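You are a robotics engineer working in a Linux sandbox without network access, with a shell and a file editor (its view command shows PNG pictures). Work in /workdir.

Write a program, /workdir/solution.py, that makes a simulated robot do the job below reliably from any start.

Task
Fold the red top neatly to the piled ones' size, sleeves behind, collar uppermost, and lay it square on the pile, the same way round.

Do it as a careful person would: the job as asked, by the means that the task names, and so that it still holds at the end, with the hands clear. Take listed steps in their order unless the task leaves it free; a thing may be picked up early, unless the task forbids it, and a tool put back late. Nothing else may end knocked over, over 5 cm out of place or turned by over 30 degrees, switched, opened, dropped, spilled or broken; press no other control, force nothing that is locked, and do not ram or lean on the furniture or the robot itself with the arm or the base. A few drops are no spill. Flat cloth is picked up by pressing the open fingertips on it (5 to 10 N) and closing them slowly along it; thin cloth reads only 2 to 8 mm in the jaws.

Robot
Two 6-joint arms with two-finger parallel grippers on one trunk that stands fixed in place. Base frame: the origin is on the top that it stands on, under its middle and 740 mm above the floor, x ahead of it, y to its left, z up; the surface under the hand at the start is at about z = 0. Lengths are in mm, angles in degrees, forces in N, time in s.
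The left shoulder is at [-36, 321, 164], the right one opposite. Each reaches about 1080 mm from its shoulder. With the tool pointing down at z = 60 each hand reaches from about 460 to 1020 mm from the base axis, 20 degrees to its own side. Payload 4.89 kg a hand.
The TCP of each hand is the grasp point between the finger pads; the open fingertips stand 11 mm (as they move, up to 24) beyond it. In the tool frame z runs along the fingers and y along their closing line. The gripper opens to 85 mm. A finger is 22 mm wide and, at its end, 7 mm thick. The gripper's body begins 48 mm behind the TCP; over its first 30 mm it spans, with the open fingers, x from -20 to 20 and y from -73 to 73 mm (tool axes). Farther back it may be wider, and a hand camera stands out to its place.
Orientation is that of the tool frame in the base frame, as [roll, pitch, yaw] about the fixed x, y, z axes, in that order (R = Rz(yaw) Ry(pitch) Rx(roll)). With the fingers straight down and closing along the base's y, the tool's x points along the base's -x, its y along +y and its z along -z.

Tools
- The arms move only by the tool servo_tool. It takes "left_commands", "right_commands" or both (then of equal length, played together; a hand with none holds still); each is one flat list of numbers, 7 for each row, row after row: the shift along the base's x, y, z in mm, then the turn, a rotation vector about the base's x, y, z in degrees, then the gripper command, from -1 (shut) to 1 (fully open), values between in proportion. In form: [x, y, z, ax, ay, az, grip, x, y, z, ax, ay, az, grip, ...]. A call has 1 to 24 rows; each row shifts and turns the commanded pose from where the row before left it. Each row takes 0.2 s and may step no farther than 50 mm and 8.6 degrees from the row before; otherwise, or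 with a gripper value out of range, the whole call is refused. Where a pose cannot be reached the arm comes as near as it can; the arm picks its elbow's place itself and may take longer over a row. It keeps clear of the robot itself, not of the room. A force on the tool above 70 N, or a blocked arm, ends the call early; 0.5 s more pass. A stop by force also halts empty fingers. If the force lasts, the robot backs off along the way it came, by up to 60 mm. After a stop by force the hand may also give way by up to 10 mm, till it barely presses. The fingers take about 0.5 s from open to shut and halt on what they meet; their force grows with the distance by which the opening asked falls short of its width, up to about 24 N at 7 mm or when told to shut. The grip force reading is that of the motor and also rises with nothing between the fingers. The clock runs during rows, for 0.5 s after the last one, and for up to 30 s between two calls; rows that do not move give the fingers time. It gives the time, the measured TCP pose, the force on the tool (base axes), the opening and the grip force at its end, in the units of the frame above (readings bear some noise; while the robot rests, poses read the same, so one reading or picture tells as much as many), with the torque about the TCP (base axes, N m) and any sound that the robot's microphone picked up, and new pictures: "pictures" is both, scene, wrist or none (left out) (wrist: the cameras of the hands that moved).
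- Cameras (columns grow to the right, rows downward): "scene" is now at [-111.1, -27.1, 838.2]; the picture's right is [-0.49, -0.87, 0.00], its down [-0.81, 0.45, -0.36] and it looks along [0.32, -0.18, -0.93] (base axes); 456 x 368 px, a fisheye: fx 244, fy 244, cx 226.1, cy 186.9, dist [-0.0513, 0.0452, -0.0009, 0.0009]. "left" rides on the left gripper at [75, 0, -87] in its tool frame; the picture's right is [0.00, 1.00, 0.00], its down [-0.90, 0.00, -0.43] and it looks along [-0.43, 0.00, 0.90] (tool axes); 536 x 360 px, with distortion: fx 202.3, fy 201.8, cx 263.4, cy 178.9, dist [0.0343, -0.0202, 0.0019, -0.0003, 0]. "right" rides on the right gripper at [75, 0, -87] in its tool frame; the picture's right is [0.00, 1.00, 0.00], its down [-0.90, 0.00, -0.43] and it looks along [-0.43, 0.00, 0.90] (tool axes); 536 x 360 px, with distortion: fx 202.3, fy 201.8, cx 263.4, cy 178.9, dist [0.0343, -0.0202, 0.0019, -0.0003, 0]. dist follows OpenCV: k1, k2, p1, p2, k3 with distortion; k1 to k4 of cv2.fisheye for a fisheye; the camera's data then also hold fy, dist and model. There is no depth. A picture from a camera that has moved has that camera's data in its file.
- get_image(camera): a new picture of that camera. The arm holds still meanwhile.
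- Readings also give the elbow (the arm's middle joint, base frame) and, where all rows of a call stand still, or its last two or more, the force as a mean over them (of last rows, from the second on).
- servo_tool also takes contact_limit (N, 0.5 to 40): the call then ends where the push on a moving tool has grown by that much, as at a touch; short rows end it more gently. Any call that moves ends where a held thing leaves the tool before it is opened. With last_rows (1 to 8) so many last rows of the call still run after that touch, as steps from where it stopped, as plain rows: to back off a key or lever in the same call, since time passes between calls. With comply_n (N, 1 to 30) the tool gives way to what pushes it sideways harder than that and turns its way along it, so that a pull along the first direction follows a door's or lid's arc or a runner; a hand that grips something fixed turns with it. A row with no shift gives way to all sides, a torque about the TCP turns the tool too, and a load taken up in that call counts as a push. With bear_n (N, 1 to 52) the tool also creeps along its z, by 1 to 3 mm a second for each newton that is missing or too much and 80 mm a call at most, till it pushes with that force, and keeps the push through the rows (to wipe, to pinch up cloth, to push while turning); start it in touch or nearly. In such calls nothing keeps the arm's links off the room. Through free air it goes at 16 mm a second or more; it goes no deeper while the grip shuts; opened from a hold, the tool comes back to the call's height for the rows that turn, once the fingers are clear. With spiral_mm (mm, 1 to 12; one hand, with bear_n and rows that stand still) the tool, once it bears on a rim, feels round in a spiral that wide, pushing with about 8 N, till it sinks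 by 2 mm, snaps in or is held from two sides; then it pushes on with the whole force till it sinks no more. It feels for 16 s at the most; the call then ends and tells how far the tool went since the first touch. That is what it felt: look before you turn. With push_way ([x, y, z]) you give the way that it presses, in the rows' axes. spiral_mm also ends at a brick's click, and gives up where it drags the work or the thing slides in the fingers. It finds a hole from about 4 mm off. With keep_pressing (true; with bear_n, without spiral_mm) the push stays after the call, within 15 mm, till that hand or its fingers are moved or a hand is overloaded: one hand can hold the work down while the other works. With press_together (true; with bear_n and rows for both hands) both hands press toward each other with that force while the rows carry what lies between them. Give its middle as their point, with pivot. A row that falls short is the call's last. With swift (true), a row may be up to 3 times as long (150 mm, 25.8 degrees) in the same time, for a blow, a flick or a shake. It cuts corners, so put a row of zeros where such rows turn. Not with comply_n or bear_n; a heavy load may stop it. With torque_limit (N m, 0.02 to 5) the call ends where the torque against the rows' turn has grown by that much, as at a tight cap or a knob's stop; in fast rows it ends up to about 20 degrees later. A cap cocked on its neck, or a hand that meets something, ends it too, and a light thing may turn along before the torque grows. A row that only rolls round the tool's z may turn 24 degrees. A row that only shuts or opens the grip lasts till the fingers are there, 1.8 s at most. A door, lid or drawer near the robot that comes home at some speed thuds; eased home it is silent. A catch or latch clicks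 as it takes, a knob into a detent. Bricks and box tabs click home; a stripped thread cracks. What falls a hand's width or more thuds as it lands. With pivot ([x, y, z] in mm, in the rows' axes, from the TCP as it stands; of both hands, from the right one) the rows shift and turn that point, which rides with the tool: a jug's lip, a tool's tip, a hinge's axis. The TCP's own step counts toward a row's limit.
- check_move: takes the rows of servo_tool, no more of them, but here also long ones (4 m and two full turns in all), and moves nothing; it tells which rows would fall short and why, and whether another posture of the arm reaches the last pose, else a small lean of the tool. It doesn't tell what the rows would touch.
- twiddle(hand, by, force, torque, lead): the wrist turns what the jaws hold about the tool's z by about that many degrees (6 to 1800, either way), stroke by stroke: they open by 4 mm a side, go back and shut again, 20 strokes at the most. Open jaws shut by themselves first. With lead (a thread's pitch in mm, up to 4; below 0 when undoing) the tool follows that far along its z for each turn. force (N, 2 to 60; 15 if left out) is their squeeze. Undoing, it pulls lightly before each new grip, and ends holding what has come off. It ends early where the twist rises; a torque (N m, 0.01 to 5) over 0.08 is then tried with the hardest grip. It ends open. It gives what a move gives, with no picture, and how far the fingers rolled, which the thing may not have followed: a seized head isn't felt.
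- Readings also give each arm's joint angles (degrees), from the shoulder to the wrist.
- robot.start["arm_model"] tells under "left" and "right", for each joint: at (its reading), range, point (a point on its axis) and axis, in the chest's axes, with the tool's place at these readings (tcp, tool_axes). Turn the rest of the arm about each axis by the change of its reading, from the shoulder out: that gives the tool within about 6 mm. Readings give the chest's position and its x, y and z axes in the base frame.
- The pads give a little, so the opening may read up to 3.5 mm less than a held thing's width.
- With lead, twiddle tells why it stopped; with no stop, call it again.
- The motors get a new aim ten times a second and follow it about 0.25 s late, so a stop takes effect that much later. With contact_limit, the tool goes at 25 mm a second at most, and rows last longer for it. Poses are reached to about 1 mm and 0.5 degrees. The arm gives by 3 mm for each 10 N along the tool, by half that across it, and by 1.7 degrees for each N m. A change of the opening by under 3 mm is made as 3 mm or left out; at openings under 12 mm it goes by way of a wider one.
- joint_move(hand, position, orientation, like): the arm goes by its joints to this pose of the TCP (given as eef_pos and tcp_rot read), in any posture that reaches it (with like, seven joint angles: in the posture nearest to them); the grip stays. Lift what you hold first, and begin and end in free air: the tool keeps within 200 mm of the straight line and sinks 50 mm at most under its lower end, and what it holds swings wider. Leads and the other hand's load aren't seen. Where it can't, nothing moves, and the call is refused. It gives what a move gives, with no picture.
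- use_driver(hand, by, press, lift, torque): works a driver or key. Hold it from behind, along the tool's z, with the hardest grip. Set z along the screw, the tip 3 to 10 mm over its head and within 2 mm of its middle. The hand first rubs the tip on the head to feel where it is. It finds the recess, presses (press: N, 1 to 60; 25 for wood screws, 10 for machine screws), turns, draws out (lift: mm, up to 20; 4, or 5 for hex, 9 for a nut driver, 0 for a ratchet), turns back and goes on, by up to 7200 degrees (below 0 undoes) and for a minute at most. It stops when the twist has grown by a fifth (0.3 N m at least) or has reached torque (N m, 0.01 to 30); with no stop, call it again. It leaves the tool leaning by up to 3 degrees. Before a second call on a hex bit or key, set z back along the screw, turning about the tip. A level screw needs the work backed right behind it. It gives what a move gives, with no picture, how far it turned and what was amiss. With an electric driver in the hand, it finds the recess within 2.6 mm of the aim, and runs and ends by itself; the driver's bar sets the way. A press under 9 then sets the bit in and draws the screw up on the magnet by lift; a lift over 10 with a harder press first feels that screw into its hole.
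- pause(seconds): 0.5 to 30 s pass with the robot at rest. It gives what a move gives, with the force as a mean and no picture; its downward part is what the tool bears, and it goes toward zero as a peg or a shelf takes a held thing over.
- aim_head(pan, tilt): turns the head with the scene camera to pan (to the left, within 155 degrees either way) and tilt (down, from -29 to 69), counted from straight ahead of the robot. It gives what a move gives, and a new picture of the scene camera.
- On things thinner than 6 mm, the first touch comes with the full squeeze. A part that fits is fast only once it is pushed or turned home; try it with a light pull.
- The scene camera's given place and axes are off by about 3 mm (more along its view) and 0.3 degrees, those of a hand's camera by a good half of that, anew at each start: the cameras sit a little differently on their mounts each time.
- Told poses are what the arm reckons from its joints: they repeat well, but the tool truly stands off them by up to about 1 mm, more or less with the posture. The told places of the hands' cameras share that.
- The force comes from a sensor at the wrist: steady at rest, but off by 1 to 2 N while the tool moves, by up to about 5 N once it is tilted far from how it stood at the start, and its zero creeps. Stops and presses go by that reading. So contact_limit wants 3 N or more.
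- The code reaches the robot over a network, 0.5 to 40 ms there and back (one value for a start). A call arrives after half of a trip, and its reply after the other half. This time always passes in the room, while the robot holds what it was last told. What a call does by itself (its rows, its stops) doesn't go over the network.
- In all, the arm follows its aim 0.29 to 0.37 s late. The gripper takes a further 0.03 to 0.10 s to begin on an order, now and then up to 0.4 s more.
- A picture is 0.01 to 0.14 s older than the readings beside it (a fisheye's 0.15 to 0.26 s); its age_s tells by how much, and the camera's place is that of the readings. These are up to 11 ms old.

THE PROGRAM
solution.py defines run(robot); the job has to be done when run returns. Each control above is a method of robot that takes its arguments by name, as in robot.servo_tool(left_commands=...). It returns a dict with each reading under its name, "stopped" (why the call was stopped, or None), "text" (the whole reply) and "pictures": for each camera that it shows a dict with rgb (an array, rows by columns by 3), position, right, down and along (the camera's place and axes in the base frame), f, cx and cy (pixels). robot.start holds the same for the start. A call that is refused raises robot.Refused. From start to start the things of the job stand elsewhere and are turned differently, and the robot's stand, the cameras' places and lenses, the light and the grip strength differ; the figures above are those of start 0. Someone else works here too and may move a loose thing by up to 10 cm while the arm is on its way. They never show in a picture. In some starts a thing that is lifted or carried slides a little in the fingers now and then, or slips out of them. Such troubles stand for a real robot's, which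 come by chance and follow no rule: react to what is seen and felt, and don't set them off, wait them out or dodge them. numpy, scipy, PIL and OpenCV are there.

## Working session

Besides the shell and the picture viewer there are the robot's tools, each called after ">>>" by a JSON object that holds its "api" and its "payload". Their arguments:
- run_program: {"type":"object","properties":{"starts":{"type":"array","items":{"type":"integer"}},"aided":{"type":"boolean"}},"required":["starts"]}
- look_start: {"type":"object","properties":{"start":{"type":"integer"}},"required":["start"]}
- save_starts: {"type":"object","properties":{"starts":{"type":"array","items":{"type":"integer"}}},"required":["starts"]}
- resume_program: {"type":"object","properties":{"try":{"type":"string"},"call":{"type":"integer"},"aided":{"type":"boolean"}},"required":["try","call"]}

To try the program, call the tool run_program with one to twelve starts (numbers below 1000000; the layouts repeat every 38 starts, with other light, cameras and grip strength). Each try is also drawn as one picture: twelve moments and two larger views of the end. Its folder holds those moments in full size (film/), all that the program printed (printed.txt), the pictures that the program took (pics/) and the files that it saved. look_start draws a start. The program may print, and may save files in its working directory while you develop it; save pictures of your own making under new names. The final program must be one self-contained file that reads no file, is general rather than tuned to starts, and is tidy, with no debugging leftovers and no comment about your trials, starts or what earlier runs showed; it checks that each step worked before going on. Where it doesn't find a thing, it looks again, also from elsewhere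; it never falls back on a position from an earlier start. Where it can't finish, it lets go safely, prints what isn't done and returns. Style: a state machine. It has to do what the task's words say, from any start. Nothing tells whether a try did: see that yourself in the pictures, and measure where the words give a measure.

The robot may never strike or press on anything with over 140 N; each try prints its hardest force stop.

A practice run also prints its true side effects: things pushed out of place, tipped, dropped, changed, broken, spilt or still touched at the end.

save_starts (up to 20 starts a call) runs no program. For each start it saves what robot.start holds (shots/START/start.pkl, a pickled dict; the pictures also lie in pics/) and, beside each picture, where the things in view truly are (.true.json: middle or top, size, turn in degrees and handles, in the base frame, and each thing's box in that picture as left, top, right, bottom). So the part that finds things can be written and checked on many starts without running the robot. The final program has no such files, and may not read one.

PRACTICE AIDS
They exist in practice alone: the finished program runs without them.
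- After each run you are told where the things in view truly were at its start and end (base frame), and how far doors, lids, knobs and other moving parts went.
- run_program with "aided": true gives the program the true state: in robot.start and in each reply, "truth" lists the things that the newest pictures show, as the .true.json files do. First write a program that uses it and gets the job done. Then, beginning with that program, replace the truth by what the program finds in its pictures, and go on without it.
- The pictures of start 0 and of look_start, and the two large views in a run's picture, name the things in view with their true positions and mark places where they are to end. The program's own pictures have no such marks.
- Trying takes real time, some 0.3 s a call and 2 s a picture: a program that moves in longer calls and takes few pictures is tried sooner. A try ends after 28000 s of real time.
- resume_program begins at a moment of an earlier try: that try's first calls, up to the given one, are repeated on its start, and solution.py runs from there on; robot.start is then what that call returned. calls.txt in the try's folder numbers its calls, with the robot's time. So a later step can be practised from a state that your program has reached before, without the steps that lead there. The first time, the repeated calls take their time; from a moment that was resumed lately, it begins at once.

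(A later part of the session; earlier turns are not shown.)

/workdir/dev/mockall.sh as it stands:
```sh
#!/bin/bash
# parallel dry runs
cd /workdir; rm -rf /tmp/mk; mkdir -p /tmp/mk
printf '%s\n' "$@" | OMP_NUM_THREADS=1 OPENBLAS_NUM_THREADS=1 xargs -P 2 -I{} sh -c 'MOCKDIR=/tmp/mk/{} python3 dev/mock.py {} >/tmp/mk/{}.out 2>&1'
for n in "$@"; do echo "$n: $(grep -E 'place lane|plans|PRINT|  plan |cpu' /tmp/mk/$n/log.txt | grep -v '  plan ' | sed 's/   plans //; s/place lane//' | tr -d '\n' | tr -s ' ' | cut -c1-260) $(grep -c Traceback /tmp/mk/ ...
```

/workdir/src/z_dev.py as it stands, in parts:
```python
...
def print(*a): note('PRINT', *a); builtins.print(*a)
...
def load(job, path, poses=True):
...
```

View /workdir/dev/v.png

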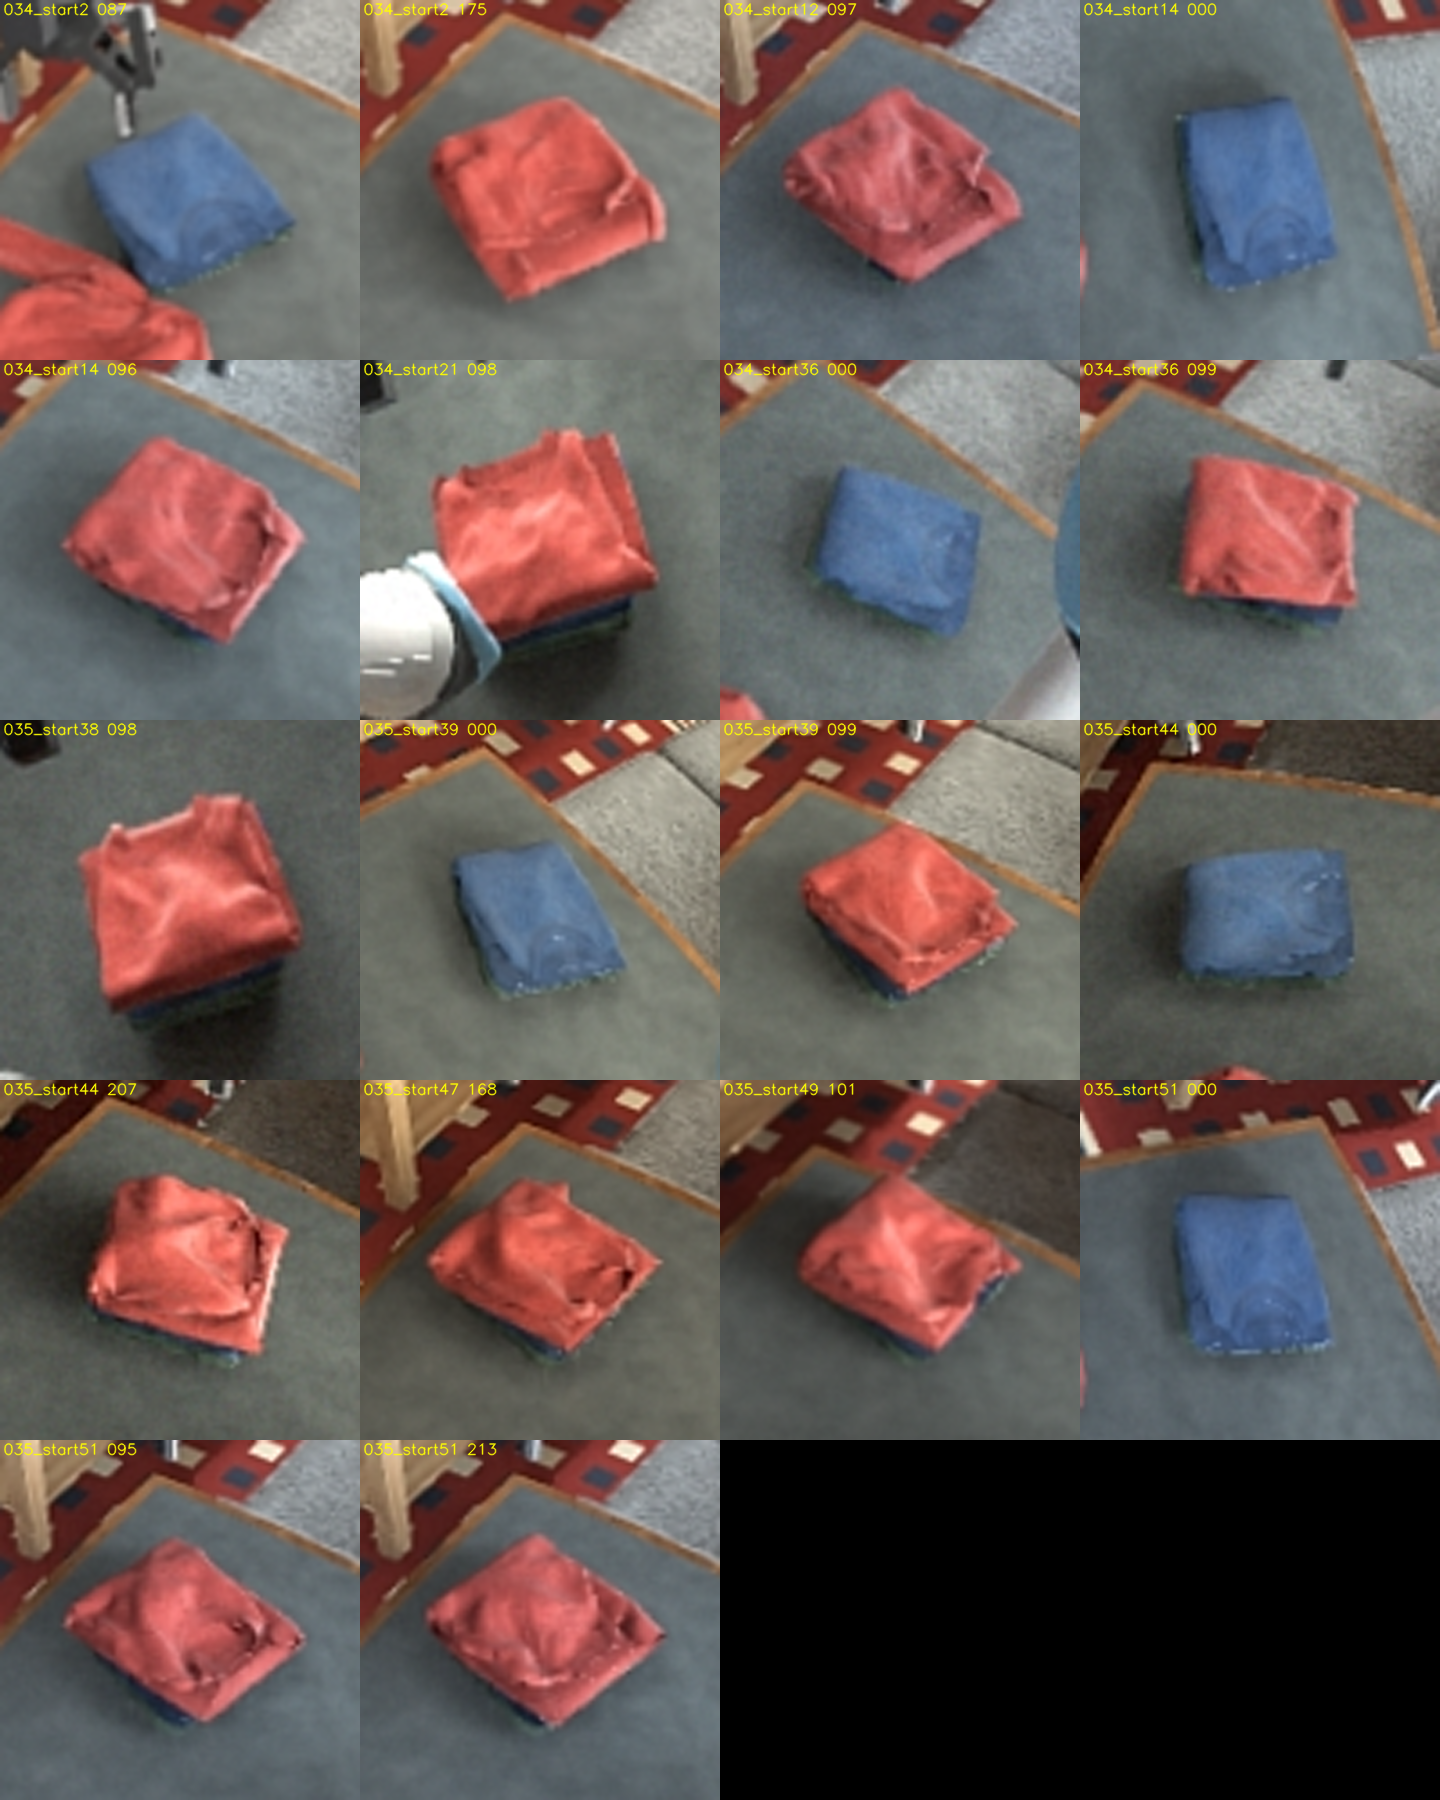

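```bash
cd /workdir; grep -B6 -A8 "^ASTRAY" runs/035_start44/log.txt | cut -c1-250; grep -n -A3 -B3 "70 N" runs/035_start44/calls.txt | cut -c1-300 | head; grep -B14 "PRINT read_face" runs/035_start47/log.txt | cut -c1-150;  for s in 44 47 51; do grep -E "^(STATE|PRINT|hang|taut)" runs/035_start$s/log.txt | sed 's/STATE //' | cut -c1-22| tr '\n' ';'; echo; done; python3 - <<'E'
import cv2,glob,numpy as np
d='/workdir/runs/035_start47/'
fs=sorted(glob.glob(d+'s0*_hem.png'))[:1]+sorted(glob.glob(d+'s0*_flat.png'))[:1]
ims=[cv2.imread(f) for f in fs]
p=sorted(glob.glob('/workdir/runs/035_start44/pics/*_scene.png')); print(p[:7])
ims+=[cv2.imread(p[5])[100:260,140:340]]
ims=[cv2.resize(i,(500,int(500*i.shape[0]/i.shape[1]))) for i in ims]
H=max(i.shape[0] for i in ims); ims=[np.pad(i,((0,H-i.shape[0]),(0,0),(0,0))) for i in ims]
cv2.imwrite('dev/v.png',np.hstack(ims))
E
```

```text
STATE take_heap
#10 servo2 t=31.9 r=65 [450. 469. 340.] w85.2 f[-0. -0. -0.] [ 450. -469.  340.] w85.2 f[-1.  0.  0.]
   pile shift [0. 1.]
   plans [('left', -34, 30), ('right', -26, 26), ('left', -29, 26), ('right', -21, 39), ('left', -28, 40), ('right', -19, 33), ('left', -26, 40), ('right', -18, 23), ('left', 0, 40), ('right', 8, 31)]
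#11 servo12 t=35.6 r=69 [174. -10.  47.] w60.4 f[ 0. -0.  0.] [ 450. -469.  340.] w85.2 f[-0.  0.  0.]
#12 servo4 t=36.9 r=79 [174. -10.  21.] w50.8 f[ 0. -0.  1.] [ 450. -469.  340.] w85.2 f[-0.  0.  0.] stops so far: 1, the hardest at 70 N stopped in row 4 (left hand): the force on the tool passed its limit at 70 N (the readings are from after the s
ASTRAY left 5 [174.  -9.   2.] [-0.  0.]
PRINT take_heap: a move was stopped: stopped in row 4 (left hand): the force on the tool passed its limit at 70 N (the readings are from after the stop); the commanded pose is now the measured one
STATE start_over
#13 servo1 t=37.8 r=88 [174. -10.  21.] w50.8 f[-2.  1.  9.] [ 450. -469.  340.] w85.2 f[-0.  0.  0.]
#14 servo12 t=41.2 r=95 [450. 471. 351.] w50.3 f[-0. -0. -0.] [ 450. -469.  340.] w85.2 f[-0.  1.  0.]
STATE take_heap
   pile shift [0. 2.]
   plans [('left', -35, 22), ('right', -27, 22), ('left', -29, 22), ('right', -21, 38), ('left', -29, 34), ('right', -20, 30), ('left', -27, 40), ('right', -19, 28), ('left', 0, 40), ('right', 8, 33)]
#16 servo7 t=43.8 r=105 [174.  -0.  47.] w60.4 f[-0. -0.  1.] [ 450. -469.  340.] w85.2 f[-0.  1.  0.]
#30 servo4 t=78.0 r=790 [171. 192. 159.] w55.7 f[-0. -0. -1.] [ 175. -146.  164.] w55.7 f[ 1. -0. -2.]
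STATE take_hem
#31 servo5 t=80.4 r=796 [451. 470. 351.] w55.7 f[ 0. -0. -0.] [340.  20. 312.] w85.2 f[ 0. -0. -1.]
hem [386.  12.] 178 272 0.6
   pile shift [0. 0.]
   plans [('right+left', 17, 21)]
#32 servo7 t=84.6 r=802 [381. 127.  49.] w42.5 f[0. 0. 0.] [ 372. -103.   48.] w42.0 f[ 0. -1. -0.]
#33 servo4 t=86.8 r=820 [382. 126.  26.] w2.4 f[-1. -1.  4.] [ 373. -102.   26.] w2.4 f[ 1. -0.  4.]
#34 servo24 t=92.4 r=881 [250. 158. 396.] w2.4 f[ 1. -0. -1.] [464.  33. 395.] w2.4 f[-0. -0. -1.]
#35 servo15 t=96.1 r=924 [  54. -183.   31.] w2.4 f[-0. -0. -1.] [ 260. -308.   33.] w2.4 f[1. 0. 0.]
#36 servo7 t=98.3 r=944 [  44. -194.  136.] w26.4 f[-2. -1. -1.] [ 246. -317.  137.] w26.4 f[ 1.  0. -1.]
STATE read_face
#37 servo9 t=101.5 r=973 [450. 470. 354.] w26.4 f[ 0. -0.  0.] [248. -10. 373.] w84.7 f[ 1.  0. -1.]
flat [387.  24.] 4.0 length 359.0 width 319.0
PRINT read_face: the top does not lie flat
survey;clear_shoulder;choose_places;take_heap;PRINT take_heap: a mov;start_over;take_heap;hand_over;hang 829.8;hand_over;hang 953.0;stretch;taut 820.0 slack 0.8 b;take_hem;read_face;take_cuff;draw_crease;lay_sleeve;fold_corner;take_cuff;draw_crease;lay_sleeve;fold_corner;take_shoulders;fold_in_half;lay_on_pile;PRINT lay_on_pile: the;start_over;take_heap;hand_over;hang 722.5;hand_over;hang 968.2;stretch;taut 898.0 slack 0.7 b;take_hem;read_face;turn_over;hand_over;hang 940.5;stretch;taut 846.0 slack 0.0 b;take_hem;read_face;take_cuff;draw_crease;lay_sleeve;fold_corner;take_cuff;draw_crease;lay_sleeve;fold_corner;take_shoulders;fold_in_half;lay_on_pile;verify;PRINT verify: the top ;start_over;take_heap;hand_over;PRINT hand_over: the e;start_over;take_heap;hand_over;
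survey;clear_shoulder;choose_places;take_heap;hand_over;hang 707.4;hand_over;hang 958.8;stretch;taut 846.0 slack 0.5 b;take_hem;read_face;PRINT read_face: the t;start_over;take_heap;hand_over;hang 953.9;hand_over;hang 869.2;stretch;taut 846.0 slack 0.7 b;hand_over;hang 915.0;stretch;taut 846.0 slack 0.7 b;take_hem;read_face;turn_over;hand_over;hang 890.6;stretch;taut 872.0 slack 0.9 b;take_hem;read_face;take_cuff;draw_crease;lay_sleeve;fold_corner;take_cuff;draw_crease;lay_sleeve;fold_corner;take_shoulders;fold_in_half;lay_on_pile;verify;PRINT verify: the top ;start_over;take_heap;hand_over;hang 559.5;hand_over;hang 948.0;stretch;taut 846.0 slack 0.5 b;take_hem;read_face;turn_over;hand_over;hang 952.7;stretch;taut 924.0 slack 0.5 b;take_hem;read_face;turn_over;hand_over;hang 943.8;stretch;
survey;clear_shoulder;choose_places;take_heap;hand_over;hang 761.9;hand_over;hang 947.3;stretch;taut 846.0 slack 0.9 b;take_hem;read_face;take_cuff;draw_crease;lay_sleeve;fold_corner;take_cuff;draw_crease;lay_sleeve;fold_corner;take_shoulders;fold_in_half;lay_on_pile;verify;PRINT verify: the top ;start_over;take_heap;PRINT take_heap: a pin;take_heap;hand_over;hang 346.8;hand_over;hang 936.4;stretch;taut 898.0 slack 0.9 b;take_hem;read_face;turn_over;hand_over;hang 930.6;stretch;taut 898.0 slack 0.9 b;take_hem;read_face;take_cuff;draw_crease;lay_sleeve;fold_corner;take_cuff;draw_crease;lay_sleeve;fold_corner;take_shoulders;fold_in_half;lay_on_pile;verify;PRINT verify: the top ;start_over;take_heap;PRINT take_heap: a pin;take_heap;PRINT take_heap: a pin;take_heap;PRINT take_heap: a pin;start_over;take_heap;PRINT take_heap: a pin;take_heap;PRINT take_heap: a pin;take_heap;
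['/workdir/runs/035_start44/pics/000_scene.png', '/workdir/runs/035_start44/pics/002_scene.png', '/workdir/runs/035_start44/pics/006_scene.png', '/workdir/runs/035_start44/pics/009_scene.png', '/workdir/runs/035_start44/pics/010_scene.png', '/workdir/runs/035_start44/pics/011_scene.png', '/workdir/runs/035_start44/pics/017_scene.png']
```

View /workdir/dev/v.png

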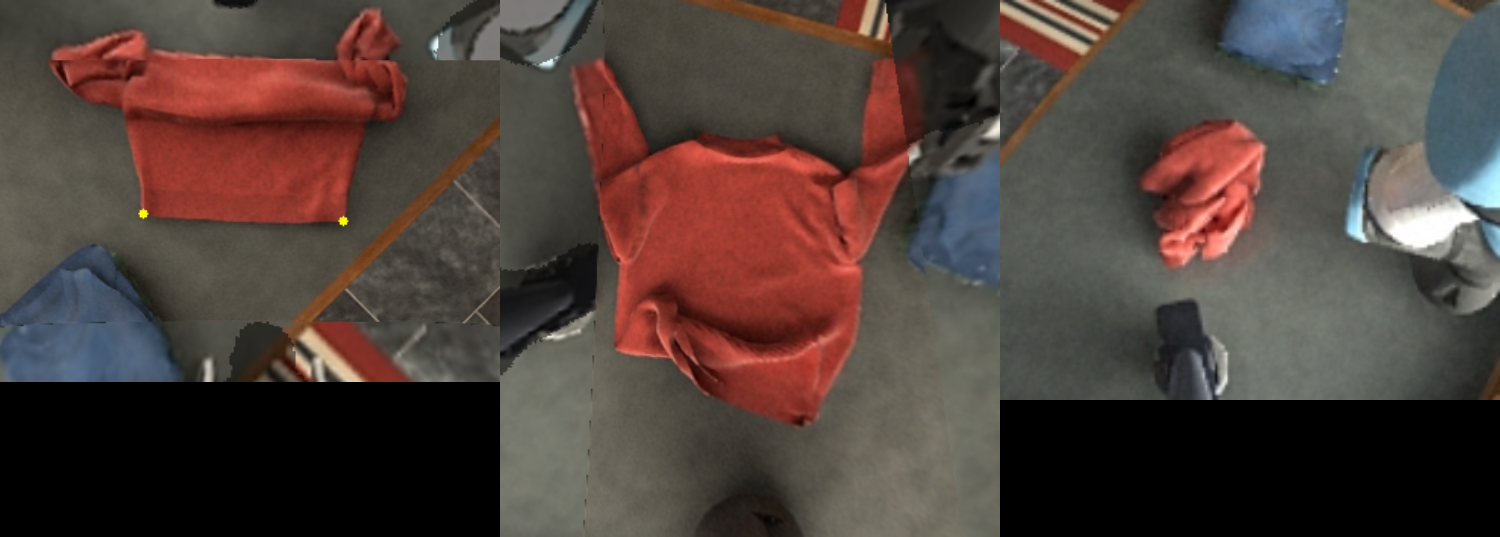

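```bash
cd /workdir; ls shots/4/pics; dev/mockall.sh 4 >/dev/null; grep -E "place |^side |  plan |PRINT|ASTRAY|edge|spindle" /tmp/mk/4/log.txt | cut -c1-150 | head -30; python3 - <<'E'
import cv2,json
im=cv2.imread('/workdir/shots/4/pics/000_scene.png'); cv2.imwrite('/workdir/dev/v.png',cv2.resize(im,None,fx=2.4,fy=2.4,interpolation=cv2.INTER_CUBIC))
for t in json.load(open('/workdir/shots/4/pics/000_scene.true.json')): print(t) if isinstance(t,str) else print({k:t[k] for k in t if k in('name','middle','centre','size','turn')})
E
```

```text
000_left.json
000_left.png
000_left.true.json
000_right.json
000_right.png
000_right.true.json
000_scene.json
000_scene.png
000_scene.true.json
edge 45 390 576 0
edge -45 526 326 0
spindle [-312.  446.] {'left': 150.0, 'right': 150.0}
place lane 1 [ 320. -340.] 52.5 129
side cost 1 0.1
place lane -1 [540. -80.] 135.0 138
side cost -1 2.4
side 1
place trail left [  80. -240.] 75.0 12
  plan 671 -43 -42.8 fingers/upper left 10 24 [  51. -212.  615.] [41. 46.] [ 56.  -0.  72.  95. 149.  99.]
PRINT hand_over: there is no room for a move
  plan 1063 -43 -42.8 fingers/upper left 10 26 [  51. -212.  615.] [41. 46.] [ 56.  -0.  72.  95. 149.  99.]
PRINT let_go: there is no room for a move
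  plan 671 -43 -42.8 fingers/upper left 10 24 [  51. -212.  615.] [41. 46.] [ 56.  -0.  72.  95. 149.  99.]
PRINT hand_over: there is no room for a move
  plan 1063 -43 -42.8 fingers/upper left 10 26 [  51. -212.  615.] [41. 46.] [ 56.  -0.  72.  95. 149.  99.]
PRINT let_go: there is no room for a move
  plan 671 -43 -42.8 fingers/upper left 10 24 [  51. -212.  615.] [41. 46.] [ 56.  -0.  72.  95. 149.  99.]
PRINT hand_over: there is no room for a move
  plan 1063 -43 -42.8 fingers/upper left 10 26 [  51. -212.  615.] [41. 46.] [ 56.  -0.  72.  95. 149.  99.]
PRINT let_go: there is no room for a move
  plan 671 -43 -42.8 fingers/upper left 10 24 [  51. -212.  615.] [41. 46.] [ 56.  -0.  72.  95. 149.  99.]
PRINT hand_over: there is no room for a move
  plan 1063 -43 -42.8 fingers/upper left 10 26 [  51. -212.  615.] [41. 46.] [ 56.  -0.  72.  95. 149.  99.]
PRINT let_go: there is no room for a move
  plan 671 -43 -42.8 fingers/upper left 10 24 [  51. -212.  615.] [41. 46.] [ 56.  -0.  72.  95. 149.  99.]
PRINT hand_over: there is no room for a move
  plan 1063 -43 -42.8 fingers/upper left 10 26 [  51. -212.  615.] [41. 46.] [ 56.  -0.  72.  95. 149.  99.]
PRINT let_go: there is no room for a move
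  plan 671 -43 -42.8 fingers/upper left 10 24 [  51. -212.  615.] [41. 46.] [ 56.  -0.  72.  95. 149.  99.]
time_s
things
```

View /workdir/dev/v.png

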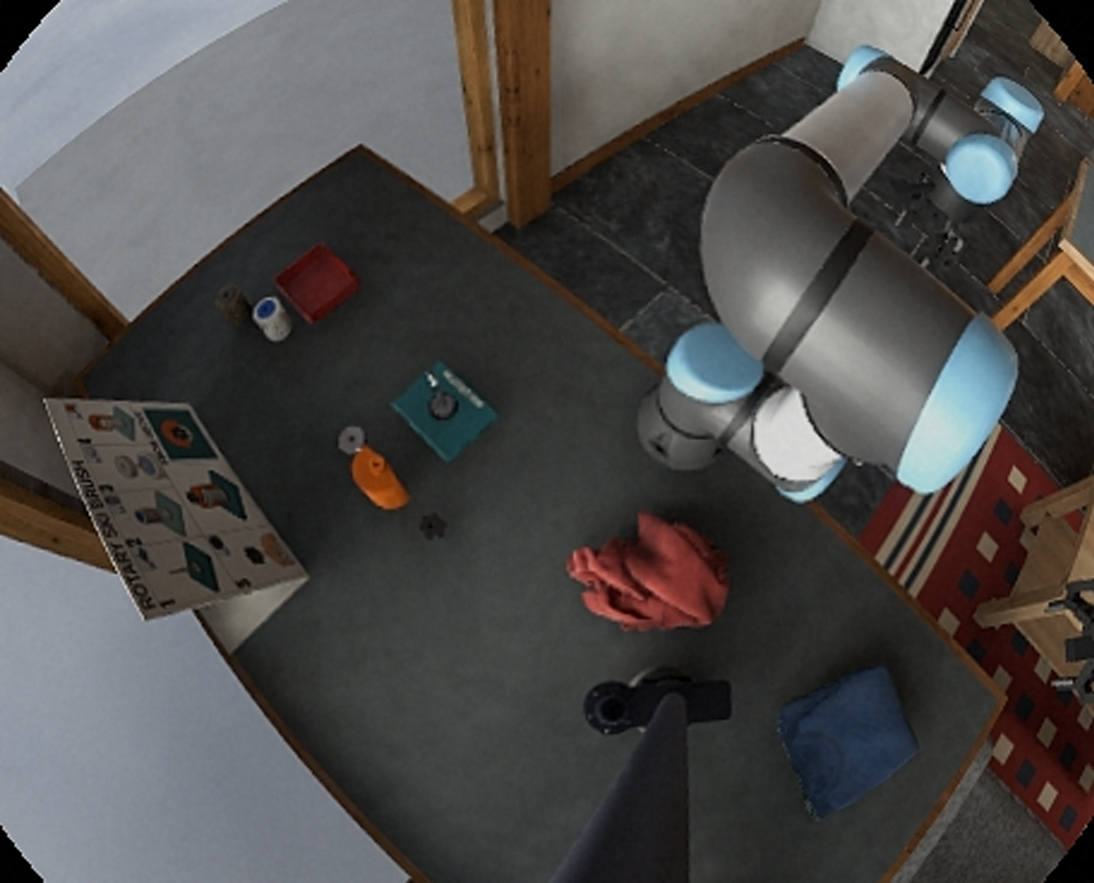

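```bash
cd /workdir; wc -l src/*.py; cat src/a_base.py
```

```text
  455 src/a_base.py
  286 src/b_arms.py
  345 src/c_see.py
  713 src/d_job.py
   99 src/z_dev.py
 1898 total
"""Fold the red top and lay it on the pile.

The top is shaken out by hanging it from its cuffs and then from its hem, and laid
face down. Its sides and sleeves are folded in, its upper half is folded over the
lower, and it is carried to the pile by the fold. Lengths are in mm and angles in
degrees, in the base frame.
"""
import contextlib
import functools
import itertools
from dataclasses import dataclass, field, replace

import cv2
import numpy as np
from scipy import ndimage
from scipy.spatial.transform import Rotation

# The top, lying flat.
BODY_LENGTH, HEM_WIDTH, COLLAR_WIDTH = 415.0, 283.0, 100.0

LEFT, RIGHT = 'left', 'right'
HANDS = (LEFT, RIGHT)
SIDE = {LEFT: 1, RIGHT: -1}
OTHER = {LEFT: RIGHT, RIGHT: LEFT}


class Setback(Exception):
    """A step did not work."""


class NoRoom(Setback):
    """A move was not begun because the arms have no room for it."""


class Miss(Setback):
    """A pinch caught no cloth."""


class Slip(Setback):
    """A hand lost the cloth."""


# ---------------------------------------------------------------- plane geometry

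def toward(angle):
    return np.array([np.cos(np.radians(angle)), np.sin(np.radians(angle))])


def heading(vector):
    return float(np.degrees(np.arctan2(vector[1], vector[0])))


def wrap(angle, near=0.0, period=360.0):
    return (angle - near + period / 2) % period - period / 2 + near


def length(vector):
    return np.linalg.norm(vector, axis=-1)


def at(xy, z):
    return np.array([xy[0], xy[1], z], float)


@dataclass
class Frame:
    """Axes on the table: `along` the heading and `across` it, to the left."""
    origin: np.ndarray
    heading: float

    @property
    def axes(self):
        return np.array([toward(self.heading), toward(self.heading + 90)])

    def place(self, along, across=0.0):
        return self.origin + np.stack(np.broadcast_arrays(along, across), -1) @ self.axes

    def local(self, xy):
        return (np.asarray(xy)[..., :2] - self.origin) @ self.axes.T

    def moved(self, along=0.0, across=0.0, turn=0.0):
        return Frame(self.place(along, across), self.heading + turn)


# ---------------------------------------------------------------- model of the robot

ARM_BASE = np.array([60.0, 420.0, 164.0])
SHOULDER_SWEEP, FREE_PAN = 218.0, 150.0
UPPER_ARM, FOREARM, WRIST_LINK, TOOL_LENGTH = 425.0, 392.0, 100.0, 242.0
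RADIUS = dict(fingers=32, body=56, flange=52, camera=32, wrist=60, knuckle=60, forearm=55,
              elbow=75, upper=78, shoulder=88, base=92, pole=28, foot=45)
ARM_RADIUS = dict(RADIUS, fingers=29, body=53, camera=27, knuckle=63, upper=94, shoulder=100)  # arm to arm
TRUNK = dict(pole=((0, 0, 100), (-160, 0, 800)), foot=((-45, 0, 60), (45, 0, 60)))
HAND_PARTS = ('fingers', 'body', 'flange', 'camera', 'wrist', 'knuckle')
SELF_PAIRS = (list(itertools.product(HAND_PARTS, ('upper', 'shoulder', 'base')))
              + list(itertools.product(('fingers', 'body', 'camera'), ('forearm',)))
              + list(itertools.product(HAND_PARTS + ('forearm', 'elbow', 'upper'), ('pole',)))
              + list(itertools.product(HAND_PARTS, ('foot',))))
ARM_PAIRS = (list(itertools.product(HAND_PARTS + ('forearm', 'elbow'), repeat=2))
             + list(itertools.product(HAND_PARTS + ('forearm',), ('upper', 'shoulder', 'base')))
             + list(itertools.product(('upper', 'shoulder'), HAND_PARTS + ('forearm',))))


def finger_reach(width):
    """How far the fingertips stand beyond the TCP at this opening."""
    return np.sqrt(57.5 ** 2 - (width / 2 - 5) ** 2) - 33.2


def tool_turn(yaw, leans):
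    """Fingers down and closing across `yaw`, the wrist then tipped toward each lean."""
    leans = np.atleast_2d(leans)
    tip = Rotation.from_rotvec(np.c_[-leans[:, 1], leans[:, 0], 0 * leans[:, 0]], degrees=True)
    return tip.as_matrix() @ Rotation.from_euler('yz', [180, yaw], degrees=True).as_matrix()


def tcp_for(point, turns, width, standoff=0.0):
    """The TCP that puts the lowest corner of the fingertips at the height of `point`."""
    tcp = point - turns[..., 2] * (finger_reach(width) + standoff)
    tcp[..., 2] += 11 * abs(turns[..., 2, 0]) + (width / 2 + 3) * abs(turns[..., 2, 1])
    return tcp


def dot(a, b):
    return a[0] * b[0] + a[1] * b[1] + a[2] * b[2]


def link_distance(one, two):
    u, v, w = one[1] - one[0], two[1] - two[0], one[0] - two[0]
    uu, uv, vv, uw, vw = dot(u, u), dot(u, v), dot(v, v), dot(u, w), dot(v, w)
    s = np.clip((uv * vw - vv * uw) / np.maximum(uu * vv - uv * uv, 1), 0, 1)
    t = np.clip((uv * s + vw) / vv, 0, 1)
    s = np.clip((uv * t - uw) / uu, 0, 1)
    gap = w + s * u - t * v
    return np.sqrt(dot(gap, gap))


def posture(hand, tcps, turns):
    """Joint angles, room left in the joints (mm) and link segments for many tool poses."""
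    mirror = np.array([[1], [SIDE[hand]], [1]], np.float32)
    tcp, x, z = (v.T.astype(np.float32) * mirror for v in (tcps, turns[:, :, 0], turns[:, :, 2]))
    base, up = ARM_BASE.astype(np.float32)[:, None], np.float32([[0], [0], [1]])
    wrist = tcp - TOOL_LENGTH * z
    radius = np.hypot(*(wrist - base)[:2])
    pan = -np.arctan2(wrist[1] - base[1], wrist[0] - base[0]) - np.arcsin(134 / np.maximum(radius, 134))
    ahead = np.array([np.cos(pan), -np.sin(pan), 0 * pan])
    outward = np.array([np.sin(pan), np.cos(pan), 0 * pan])
    link = np.cross(z, outward, axis=0)
    sine = np.sqrt(dot(link, link))
    link = link / (sine + 1e-6)
    knuckle = wrist - WRIST_LINK * link
    far, high = dot(knuckle - base, ahead), knuckle[2] - base[2]
    span = np.hypot(far, high)
    bend = np.arccos(np.clip((span ** 2 - UPPER_ARM ** 2 - FOREARM ** 2) / (2 * UPPER_ARM * FOREARM), -1, 1))
    lift = np.arctan2(far, high) - np.arctan2(FOREARM * np.sin(bend), UPPER_ARM + FOREARM * np.cos(bend))
    elbow = base + UPPER_ARM * (np.sin(lift) * ahead + np.cos(lift) * up)
    joints = np.degrees([pan, lift, bend, np.arctan2(link[2], dot(link, ahead)) + lift + bend,
                         np.arctan2(sine, dot(z, outward)),
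                         np.arctan2(dot(np.cross(link, x, axis=0), z), -dot(link, x))])
    joints[3] = wrap(joints[3], 103)
    room = np.min([radius - 160, UPPER_ARM + FOREARM - 5 - span, 3 * (160 - joints[2]),
                   3 * (joints[1] + 90), 3 * (165 - abs(joints[3] - 103)),
                   3 * (78 - abs(joints[4] - 90)), 3 * (174 - abs(joints[5]))], 0)
    camera, shoulder, hub = tcp + 75 * x, base - 138 * outward, base + 0 * tcp
    links = dict(fingers=(tcp + 15 * z, tcp - 50 * z), body=(tcp - 60 * z, tcp - 130 * z),
                 flange=(tcp - 170 * z, wrist), camera=(camera - 87 * z, camera - 95 * z),
                 wrist=(wrist, knuckle), knuckle=(knuckle, knuckle + 127 * outward),
                 forearm=(knuckle + 127 * outward, elbow - 7 * outward),
                 elbow=(elbow - 138 * outward, elbow - 7 * outward),
                 upper=(shoulder, elbow - 138 * outward), shoulder=(hub, shoulder),
                 base=(hub, hub * (1 - up)))
    return joints, room, {name: np.array(ends) * mirror for name, ends in links.items()}


def clearance(one, two, pairs, radius=RADIUS, enough=40.0):
    """The least gap between the given pairs of links; gaps wider than `enough` are not told apart."""
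    boxes = [{name: (ends.min((0, 2)), ends.max((0, 2))) for name, ends in links.items()} for links in (one, two)]
    gap = np.full(one['wrist'].shape[-1], enough)
    for a, b in pairs:
        apart = np.maximum(boxes[0][a][0] - boxes[1][b][1], boxes[1][b][0] - boxes[0][a][1])
        if length(np.maximum(apart, 0)) < radius[a] + radius[b] + enough:
            gap = np.minimum(gap, link_distance(one[a], two[b]) - radius[a] - radius[b])
    return gap


# ---------------------------------------------------------------- the room

@dataclass
class Edge:
    """An edge of the table; `normal` points off it."""
    normal: np.ndarray
    offset: float
    walled: bool = False

    def inside(self, xy):
        return self.offset - np.asarray(xy) @ self.normal


@dataclass
class Pile:
    """The top of the pile; the frame's heading runs from the fold to the collar."""
    frame: Frame
    length: float
    width: float
    height: float

    def distance(self, xy):
        beyond = abs(self.frame.local(xy)) - [self.length / 2, self.width / 2]
        return length(np.maximum(beyond, 0)) + np.minimum(beyond.max(-1), 0)


@dataclass
class Room:
    edges: list = field(default_factory=list)
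    pile: Pile = None
    pan_limit: dict = field(default_factory=lambda: dict.fromkeys(HANDS, FREE_PAN))

    def on_table(self, xy):
        return np.min([edge.inside(xy) for edge in self.edges], 0)

    def off_robot(self, xy):
        xy = np.asarray(xy)
        foot = np.hypot(xy[..., 0] - np.clip(xy[..., 0], -45, 45), xy[..., 1]) - RADIUS['foot']
        return np.minimum(foot, np.hypot(xy[..., 0] - ARM_BASE[0], abs(xy[..., 1]) - ARM_BASE[1]) - 85)

    def free(self, xy):
        """Distance from a place on the table to whatever bounds the work space."""
        return np.min([self.on_table(xy), self.off_robot(xy), self.pile.distance(xy), 400 - abs(xy[..., 1])], 0)

    def gap(self, hand, joints, links, fingertips=()):
        gaps = [4 * (self.pan_limit[hand] - joints[0])]
        if self.pile is not None:
            gaps += [2 * np.maximum(self.pile.distance(tip) - 14, tip[:, 2] - self.pile.height + 5) for tip in fingertips]
        for name, radius in (('body', 28), ('flange', 48), ('camera', 26), ('wrist', 58), ('knuckle', 58)):
            for end in links[name]:
                gap = end[2] - radius
                if self.pile is not None:
                    beside = np.maximum(self.pile.distance(end[:2].T), 0)
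                    gap = np.minimum(gap, np.hypot(beside, np.maximum(end[2] - self.pile.height, 0)) - radius)
                gaps.append(gap)
        for edge in self.edges:
            if edge.walled:
                gaps += [edge.inside(links[name][1][:2].T) + 25 - RADIUS[name]
                         for name in HAND_PARTS + ('elbow', 'upper')]
        return np.min(gaps, 0)


# ---------------------------------------------------------------- motion planning

LEVEL, FREE, ANY = 'level', 'free', 'any'
LEAN_GRID = np.array([(7.5 * i + 3.75 * (j % 2), 6.5 * j) for i in range(-12, 13) for j in range(-13, 14)])
LEAN_GRID = LEAN_GRID[length(LEAN_GRID) < 84]


@dataclass
class Way:
    """A waypoint of the fingertips. The planner picks the wrist's lean: with the closing
    line LEVEL, moderately FREE, or ANY, and near the `liked` one; a vector fixes it. With a
    standoff the fingers point at the place from that far away. No rows: a point passed on the way.
    In a pinch the hand moves by `slide` as it shuts."""
    point: np.ndarray
    yaw: float
    lean: object = FREE
    width: float = 0.0
    speed: float = 48.0
    rows: int = 1
    standoff: float = 0.0
    liked: object = None
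    slide: object = (0.0, 0.0)

    def pose(self):
        turn = tool_turn(self.yaw, self.lean)[0]
        return tcp_for(self.point, turn, self.width, self.standoff), turn

    def raised(self, height, **changes):
        return replace(self, point=self.point + [0, 0, height], **changes)

    def leans(self):
        if not isinstance(self.lean, str):
            return np.atleast_2d(self.lean).astype(float)
        if self.lean == LEVEL:
            return np.arange(-60, 66, 5)[:, None] * toward(self.yaw)
        return LEAN_GRID if self.lean == ANY else LEAN_GRID[length(LEAN_GRID) < 62]


def refine(tracks, spacing=90.0, turn=30.0):
    """Add waypoints, in step for both hands, so that none lies far from the one before."""
    fine = {hand: [ways[0]] for hand, ways in tracks.items()}
    for i in range(1, len(next(iter(tracks.values())))):
        legs = {hand: ways[i - 1:i + 1] for hand, ways in tracks.items()}
        parts = int(np.ceil(max(max(length(b.point - a.point) / spacing, abs(b.yaw - a.yaw) / turn, 1)
                                for a, b in legs.values())))
        for hand, (a, b) in legs.items():
            lean = ANY if any(isinstance(w.lean, str) and w.lean == ANY for w in (a, b)) else FREE
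            fine[hand] += [Way(a.point + (b.point - a.point) * f, a.yaw + (b.yaw - a.yaw) * f, lean,
                               b.width, b.speed, 0)
                           for f in np.arange(1, parts) / parts] + [b]
    return fine


def tightness(gap):
    return (np.maximum(22 - gap, 0) / 8) ** 2 + 30 * np.maximum(4 - gap, 0) ** 0.5


class Track:
    """All the leans that one hand may take along its waypoints, and what each costs."""

    def __init__(self, room, hand, ways):
        self.hand, self.ways = hand, ways
        leans = [way.leans() for way in ways]
        turns = [tool_turn(way.yaw, lean) for way, lean in zip(ways, leans)]
        tcps = np.concatenate([tcp_for(way.point, turn, way.width, way.standoff)
                               for way, turn in zip(ways, turns)])
        stage = np.repeat(np.arange(len(ways)), [len(lean) for lean in leans])
        strain = np.concatenate([length(lean) / 40 if way.liked is None else length(lean - way.liked) / 14
                                 for way, lean in zip(ways, leans)])
        leans, turns = np.concatenate(leans), np.concatenate(turns)
        joints, slack, links = posture(hand, tcps, turns)
        trunk = {name: np.float32(ends)[:, :, None] for name, ends in TRUNK.items()}
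        widths = np.array([way.width for way in ways], float)[stage, None]
        fingertips = [tcps + finger_reach(widths) * turns[..., 2] + sign * (widths / 2 + 4) * turns[..., 1]
                      for sign in (1, -1)]
        room_gap = room.gap(hand, joints, links, fingertips)
        gap = np.min([slack, room_gap, clearance(links, {**links, **trunk}, SELF_PAIRS)], 0)
        best = np.array([gap[stage == i].max() for i in range(len(ways))])
        keep = gap >= np.minimum(best[stage] - 20, 0)
        self.stage, self.leans, self.gap, self.joints = stage[keep], leans[keep], gap[keep], joints.T[keep]
        self.links, self.room_gap = {name: ends[..., keep] for name, ends in links.items()}, room_gap[keep]
        self.cost = strain[keep] ** 2 + 2 * turns[keep, 2, 1] ** 2 + tightness(self.gap)
        self.groups = [np.flatnonzero(self.stage == i) for i in range(len(ways))]

    def steps(self):
        return [self.step_cost(a, b) for a, b in zip(self.groups, self.groups[1:])]

    def step_cost(self, a, b):
        tip = ((self.leans[a, None] - self.leans[b]) ** 2).sum(-1)
        jump = abs(self.joints[a, None, 3::2] - self.joints[b, 3::2]).max(-1)
        return tip / 200 + np.maximum(jump - 60, 0) ** 2 / 20

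    def solve(self, rival=None):
        """The cheapest choice of leans, given the other arm's links at each waypoint."""
        cost, gap = self.cost, self.gap
        if rival is not None:
            stage = np.minimum(self.stage, rival['wrist'].shape[-1] - 1)
            apart = clearance(self.links, {name: ends[..., stage] for name, ends in rival.items()}, ARM_PAIRS, ARM_RADIUS)
            cost, gap = cost + tightness(apart), np.minimum(gap, apart)
        total, back = cost[self.groups[0]], []
        for step, group in zip(self.steps, self.groups[1:]):
            through = total[:, None] + step
            back.append(through.argmin(0))
            total = through.min(0) + cost[group]
        choice = [total.argmin()]
        for pointers in reversed(back):
            choice.append(pointers[choice[-1]])
        picks = np.array([group[i] for group, i in zip(self.groups, reversed(choice))])
        wraps = len(picks) > 1 and abs(np.diff(self.joints[picks], axis=0)).max() > 120
        ahead = picks if isinstance(self.ways[0].lean, str) or len(picks) == 1 else picks[1:]
        return Plan({self.hand: [replace(way, lean=self.leans[i]) for way, i in zip(self.ways, picks)]},
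                    total.min(), -99.0 if wraps else gap[ahead].min(), self.room_gap[ahead].min(),
                    {name: ends[..., picks] for name, ends in self.links.items()})


@dataclass
class Plan:
    """Waypoints with their leans chosen; the least gap to anything, and to the room alone."""
    ways: dict
    cost: float
    gap: float
    room_gap: float
    links: dict = None

    @property
    def sound(self):
        return self.gap > -4

    def part(self, first, last):
        return replace(self, ways={hand: ways[first:last] for hand, ways in self.ways.items()})

    def to_first_stop(self):
        ways = next(iter(self.ways.values()))
        return self.part(0, 2 + [way.rows > 0 for way in ways[1:]].index(True))


def plan_together(left, right):
    """Let two tracks give way to each other in turn."""
    best = None
    for first, second in ((left, right), (right, left)):
        two = second.solve(first.solve().links)
        one = first.solve(two.links)
        two = second.solve(one.links)
        plan = Plan({**one.ways, **two.ways}, one.cost + two.cost, min(one.gap, two.gap),
                    min(one.room_gap, two.room_gap))
        if best is None or plan.cost < best.cost:
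            best = plan
        if best.gap > 10:
            break
    return best


def flipped(ways, turn):
    return [replace(way, yaw=way.yaw + turn) for way in ways]


def plan_tracks(room, tracks, rival=None, flips=(0,)):
    """Plan the tracks of one or both hands; `flips` are the turns of the grip to try."""
    options = {hand: [Track(room, hand, flipped(ways, turn)) for turn in flips] for hand, ways in tracks.items()}
    if len(options) == 1:
        return min((track.solve(rival) for track in next(iter(options.values()))), key=lambda plan: plan.cost)
    alone = {track: track.solve().cost for hand in HANDS for track in options[hand]}
    best = None
    for pair in sorted(itertools.product(options[LEFT], options[RIGHT]), key=lambda p: alone[p[0]] + alone[p[1]]):
        if best is None or alone[pair[0]] + alone[pair[1]] < 0.8 * best.cost:
            plan = plan_together(*pair)
            best = plan if best is None or plan.cost < best.cost else best
    return best


class Places:
    """Chooses where on the table a step is done."""

    GRID = np.mgrid[40:860:20, -440:480:20].reshape(2, -1).T.astype(float)

    def __init__(self, room):
        self.room = room
        cells = np.mgrid[0:881:40, -480:481:40]
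        leans = np.array([size * toward(way) for size in (15, 35, 55) for way in range(0, 360, 45)])
        self.effort = {}
        for hand in HANDS:
            track = Track(room, hand, [Way(at(xy, 0), -90 * SIDE[hand], leans) for xy in cells.reshape(2, -1).T])
            self.effort[hand] = np.reshape([track.cost[group].min() for group in track.groups], cells.shape[1:])

    def reach(self, hand, xy):
        """Roughly how hard it is for a hand to work at places on the table."""
        return ndimage.map_coordinates(np.minimum(self.effort[hand], 200), ((xy + [0, 480]) / 40).T, order=1, cval=200)

    def choose(self, needs, headings, poses, bias=None, tries=5):
        """The best frame and its cost. `needs` lists (along, across, room wanted, weight);
        `poses(frame)` lists the key poses of the hands there."""
        needs, found = np.array(needs, float), []
        for angle in headings:
            origin = Frame(np.zeros(2), angle)
            free = self.room.free(self.GRID[:, None] + origin.place(needs[:, 0], needs[:, 1]))
            cramp = (needs[:, 3] * (np.maximum(needs[:, 2] - free, 0) / 10) ** 2).max(1)
            cramp = cramp + (0 if bias is None else bias(self.GRID, angle))
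            rough = cramp + sum(self.reach(hand, self.GRID + way.point[:2]) / (1 + way.point[2] / 100)
                                for pose in poses(origin) for hand, way in pose.items())
            for _ in range(2):
                i = rough.argmin()
                found.append((rough[i], cramp[i], Frame(self.GRID[i], angle)))
                rough = np.where(length(self.GRID - self.GRID[i]) < 35, np.inf, rough)
        rated = [(cramp + sum(plan_tracks(self.room, {hand: [way] for hand, way in pose.items()}, flips=(0, 180)).cost
                              for pose in poses(frame)), frame)
                 for _, cramp, frame in sorted(found, key=lambda option: option[0])[:tries]]
        cost, frame = min(rated, key=lambda option: option[0])
        return frame, cost
```

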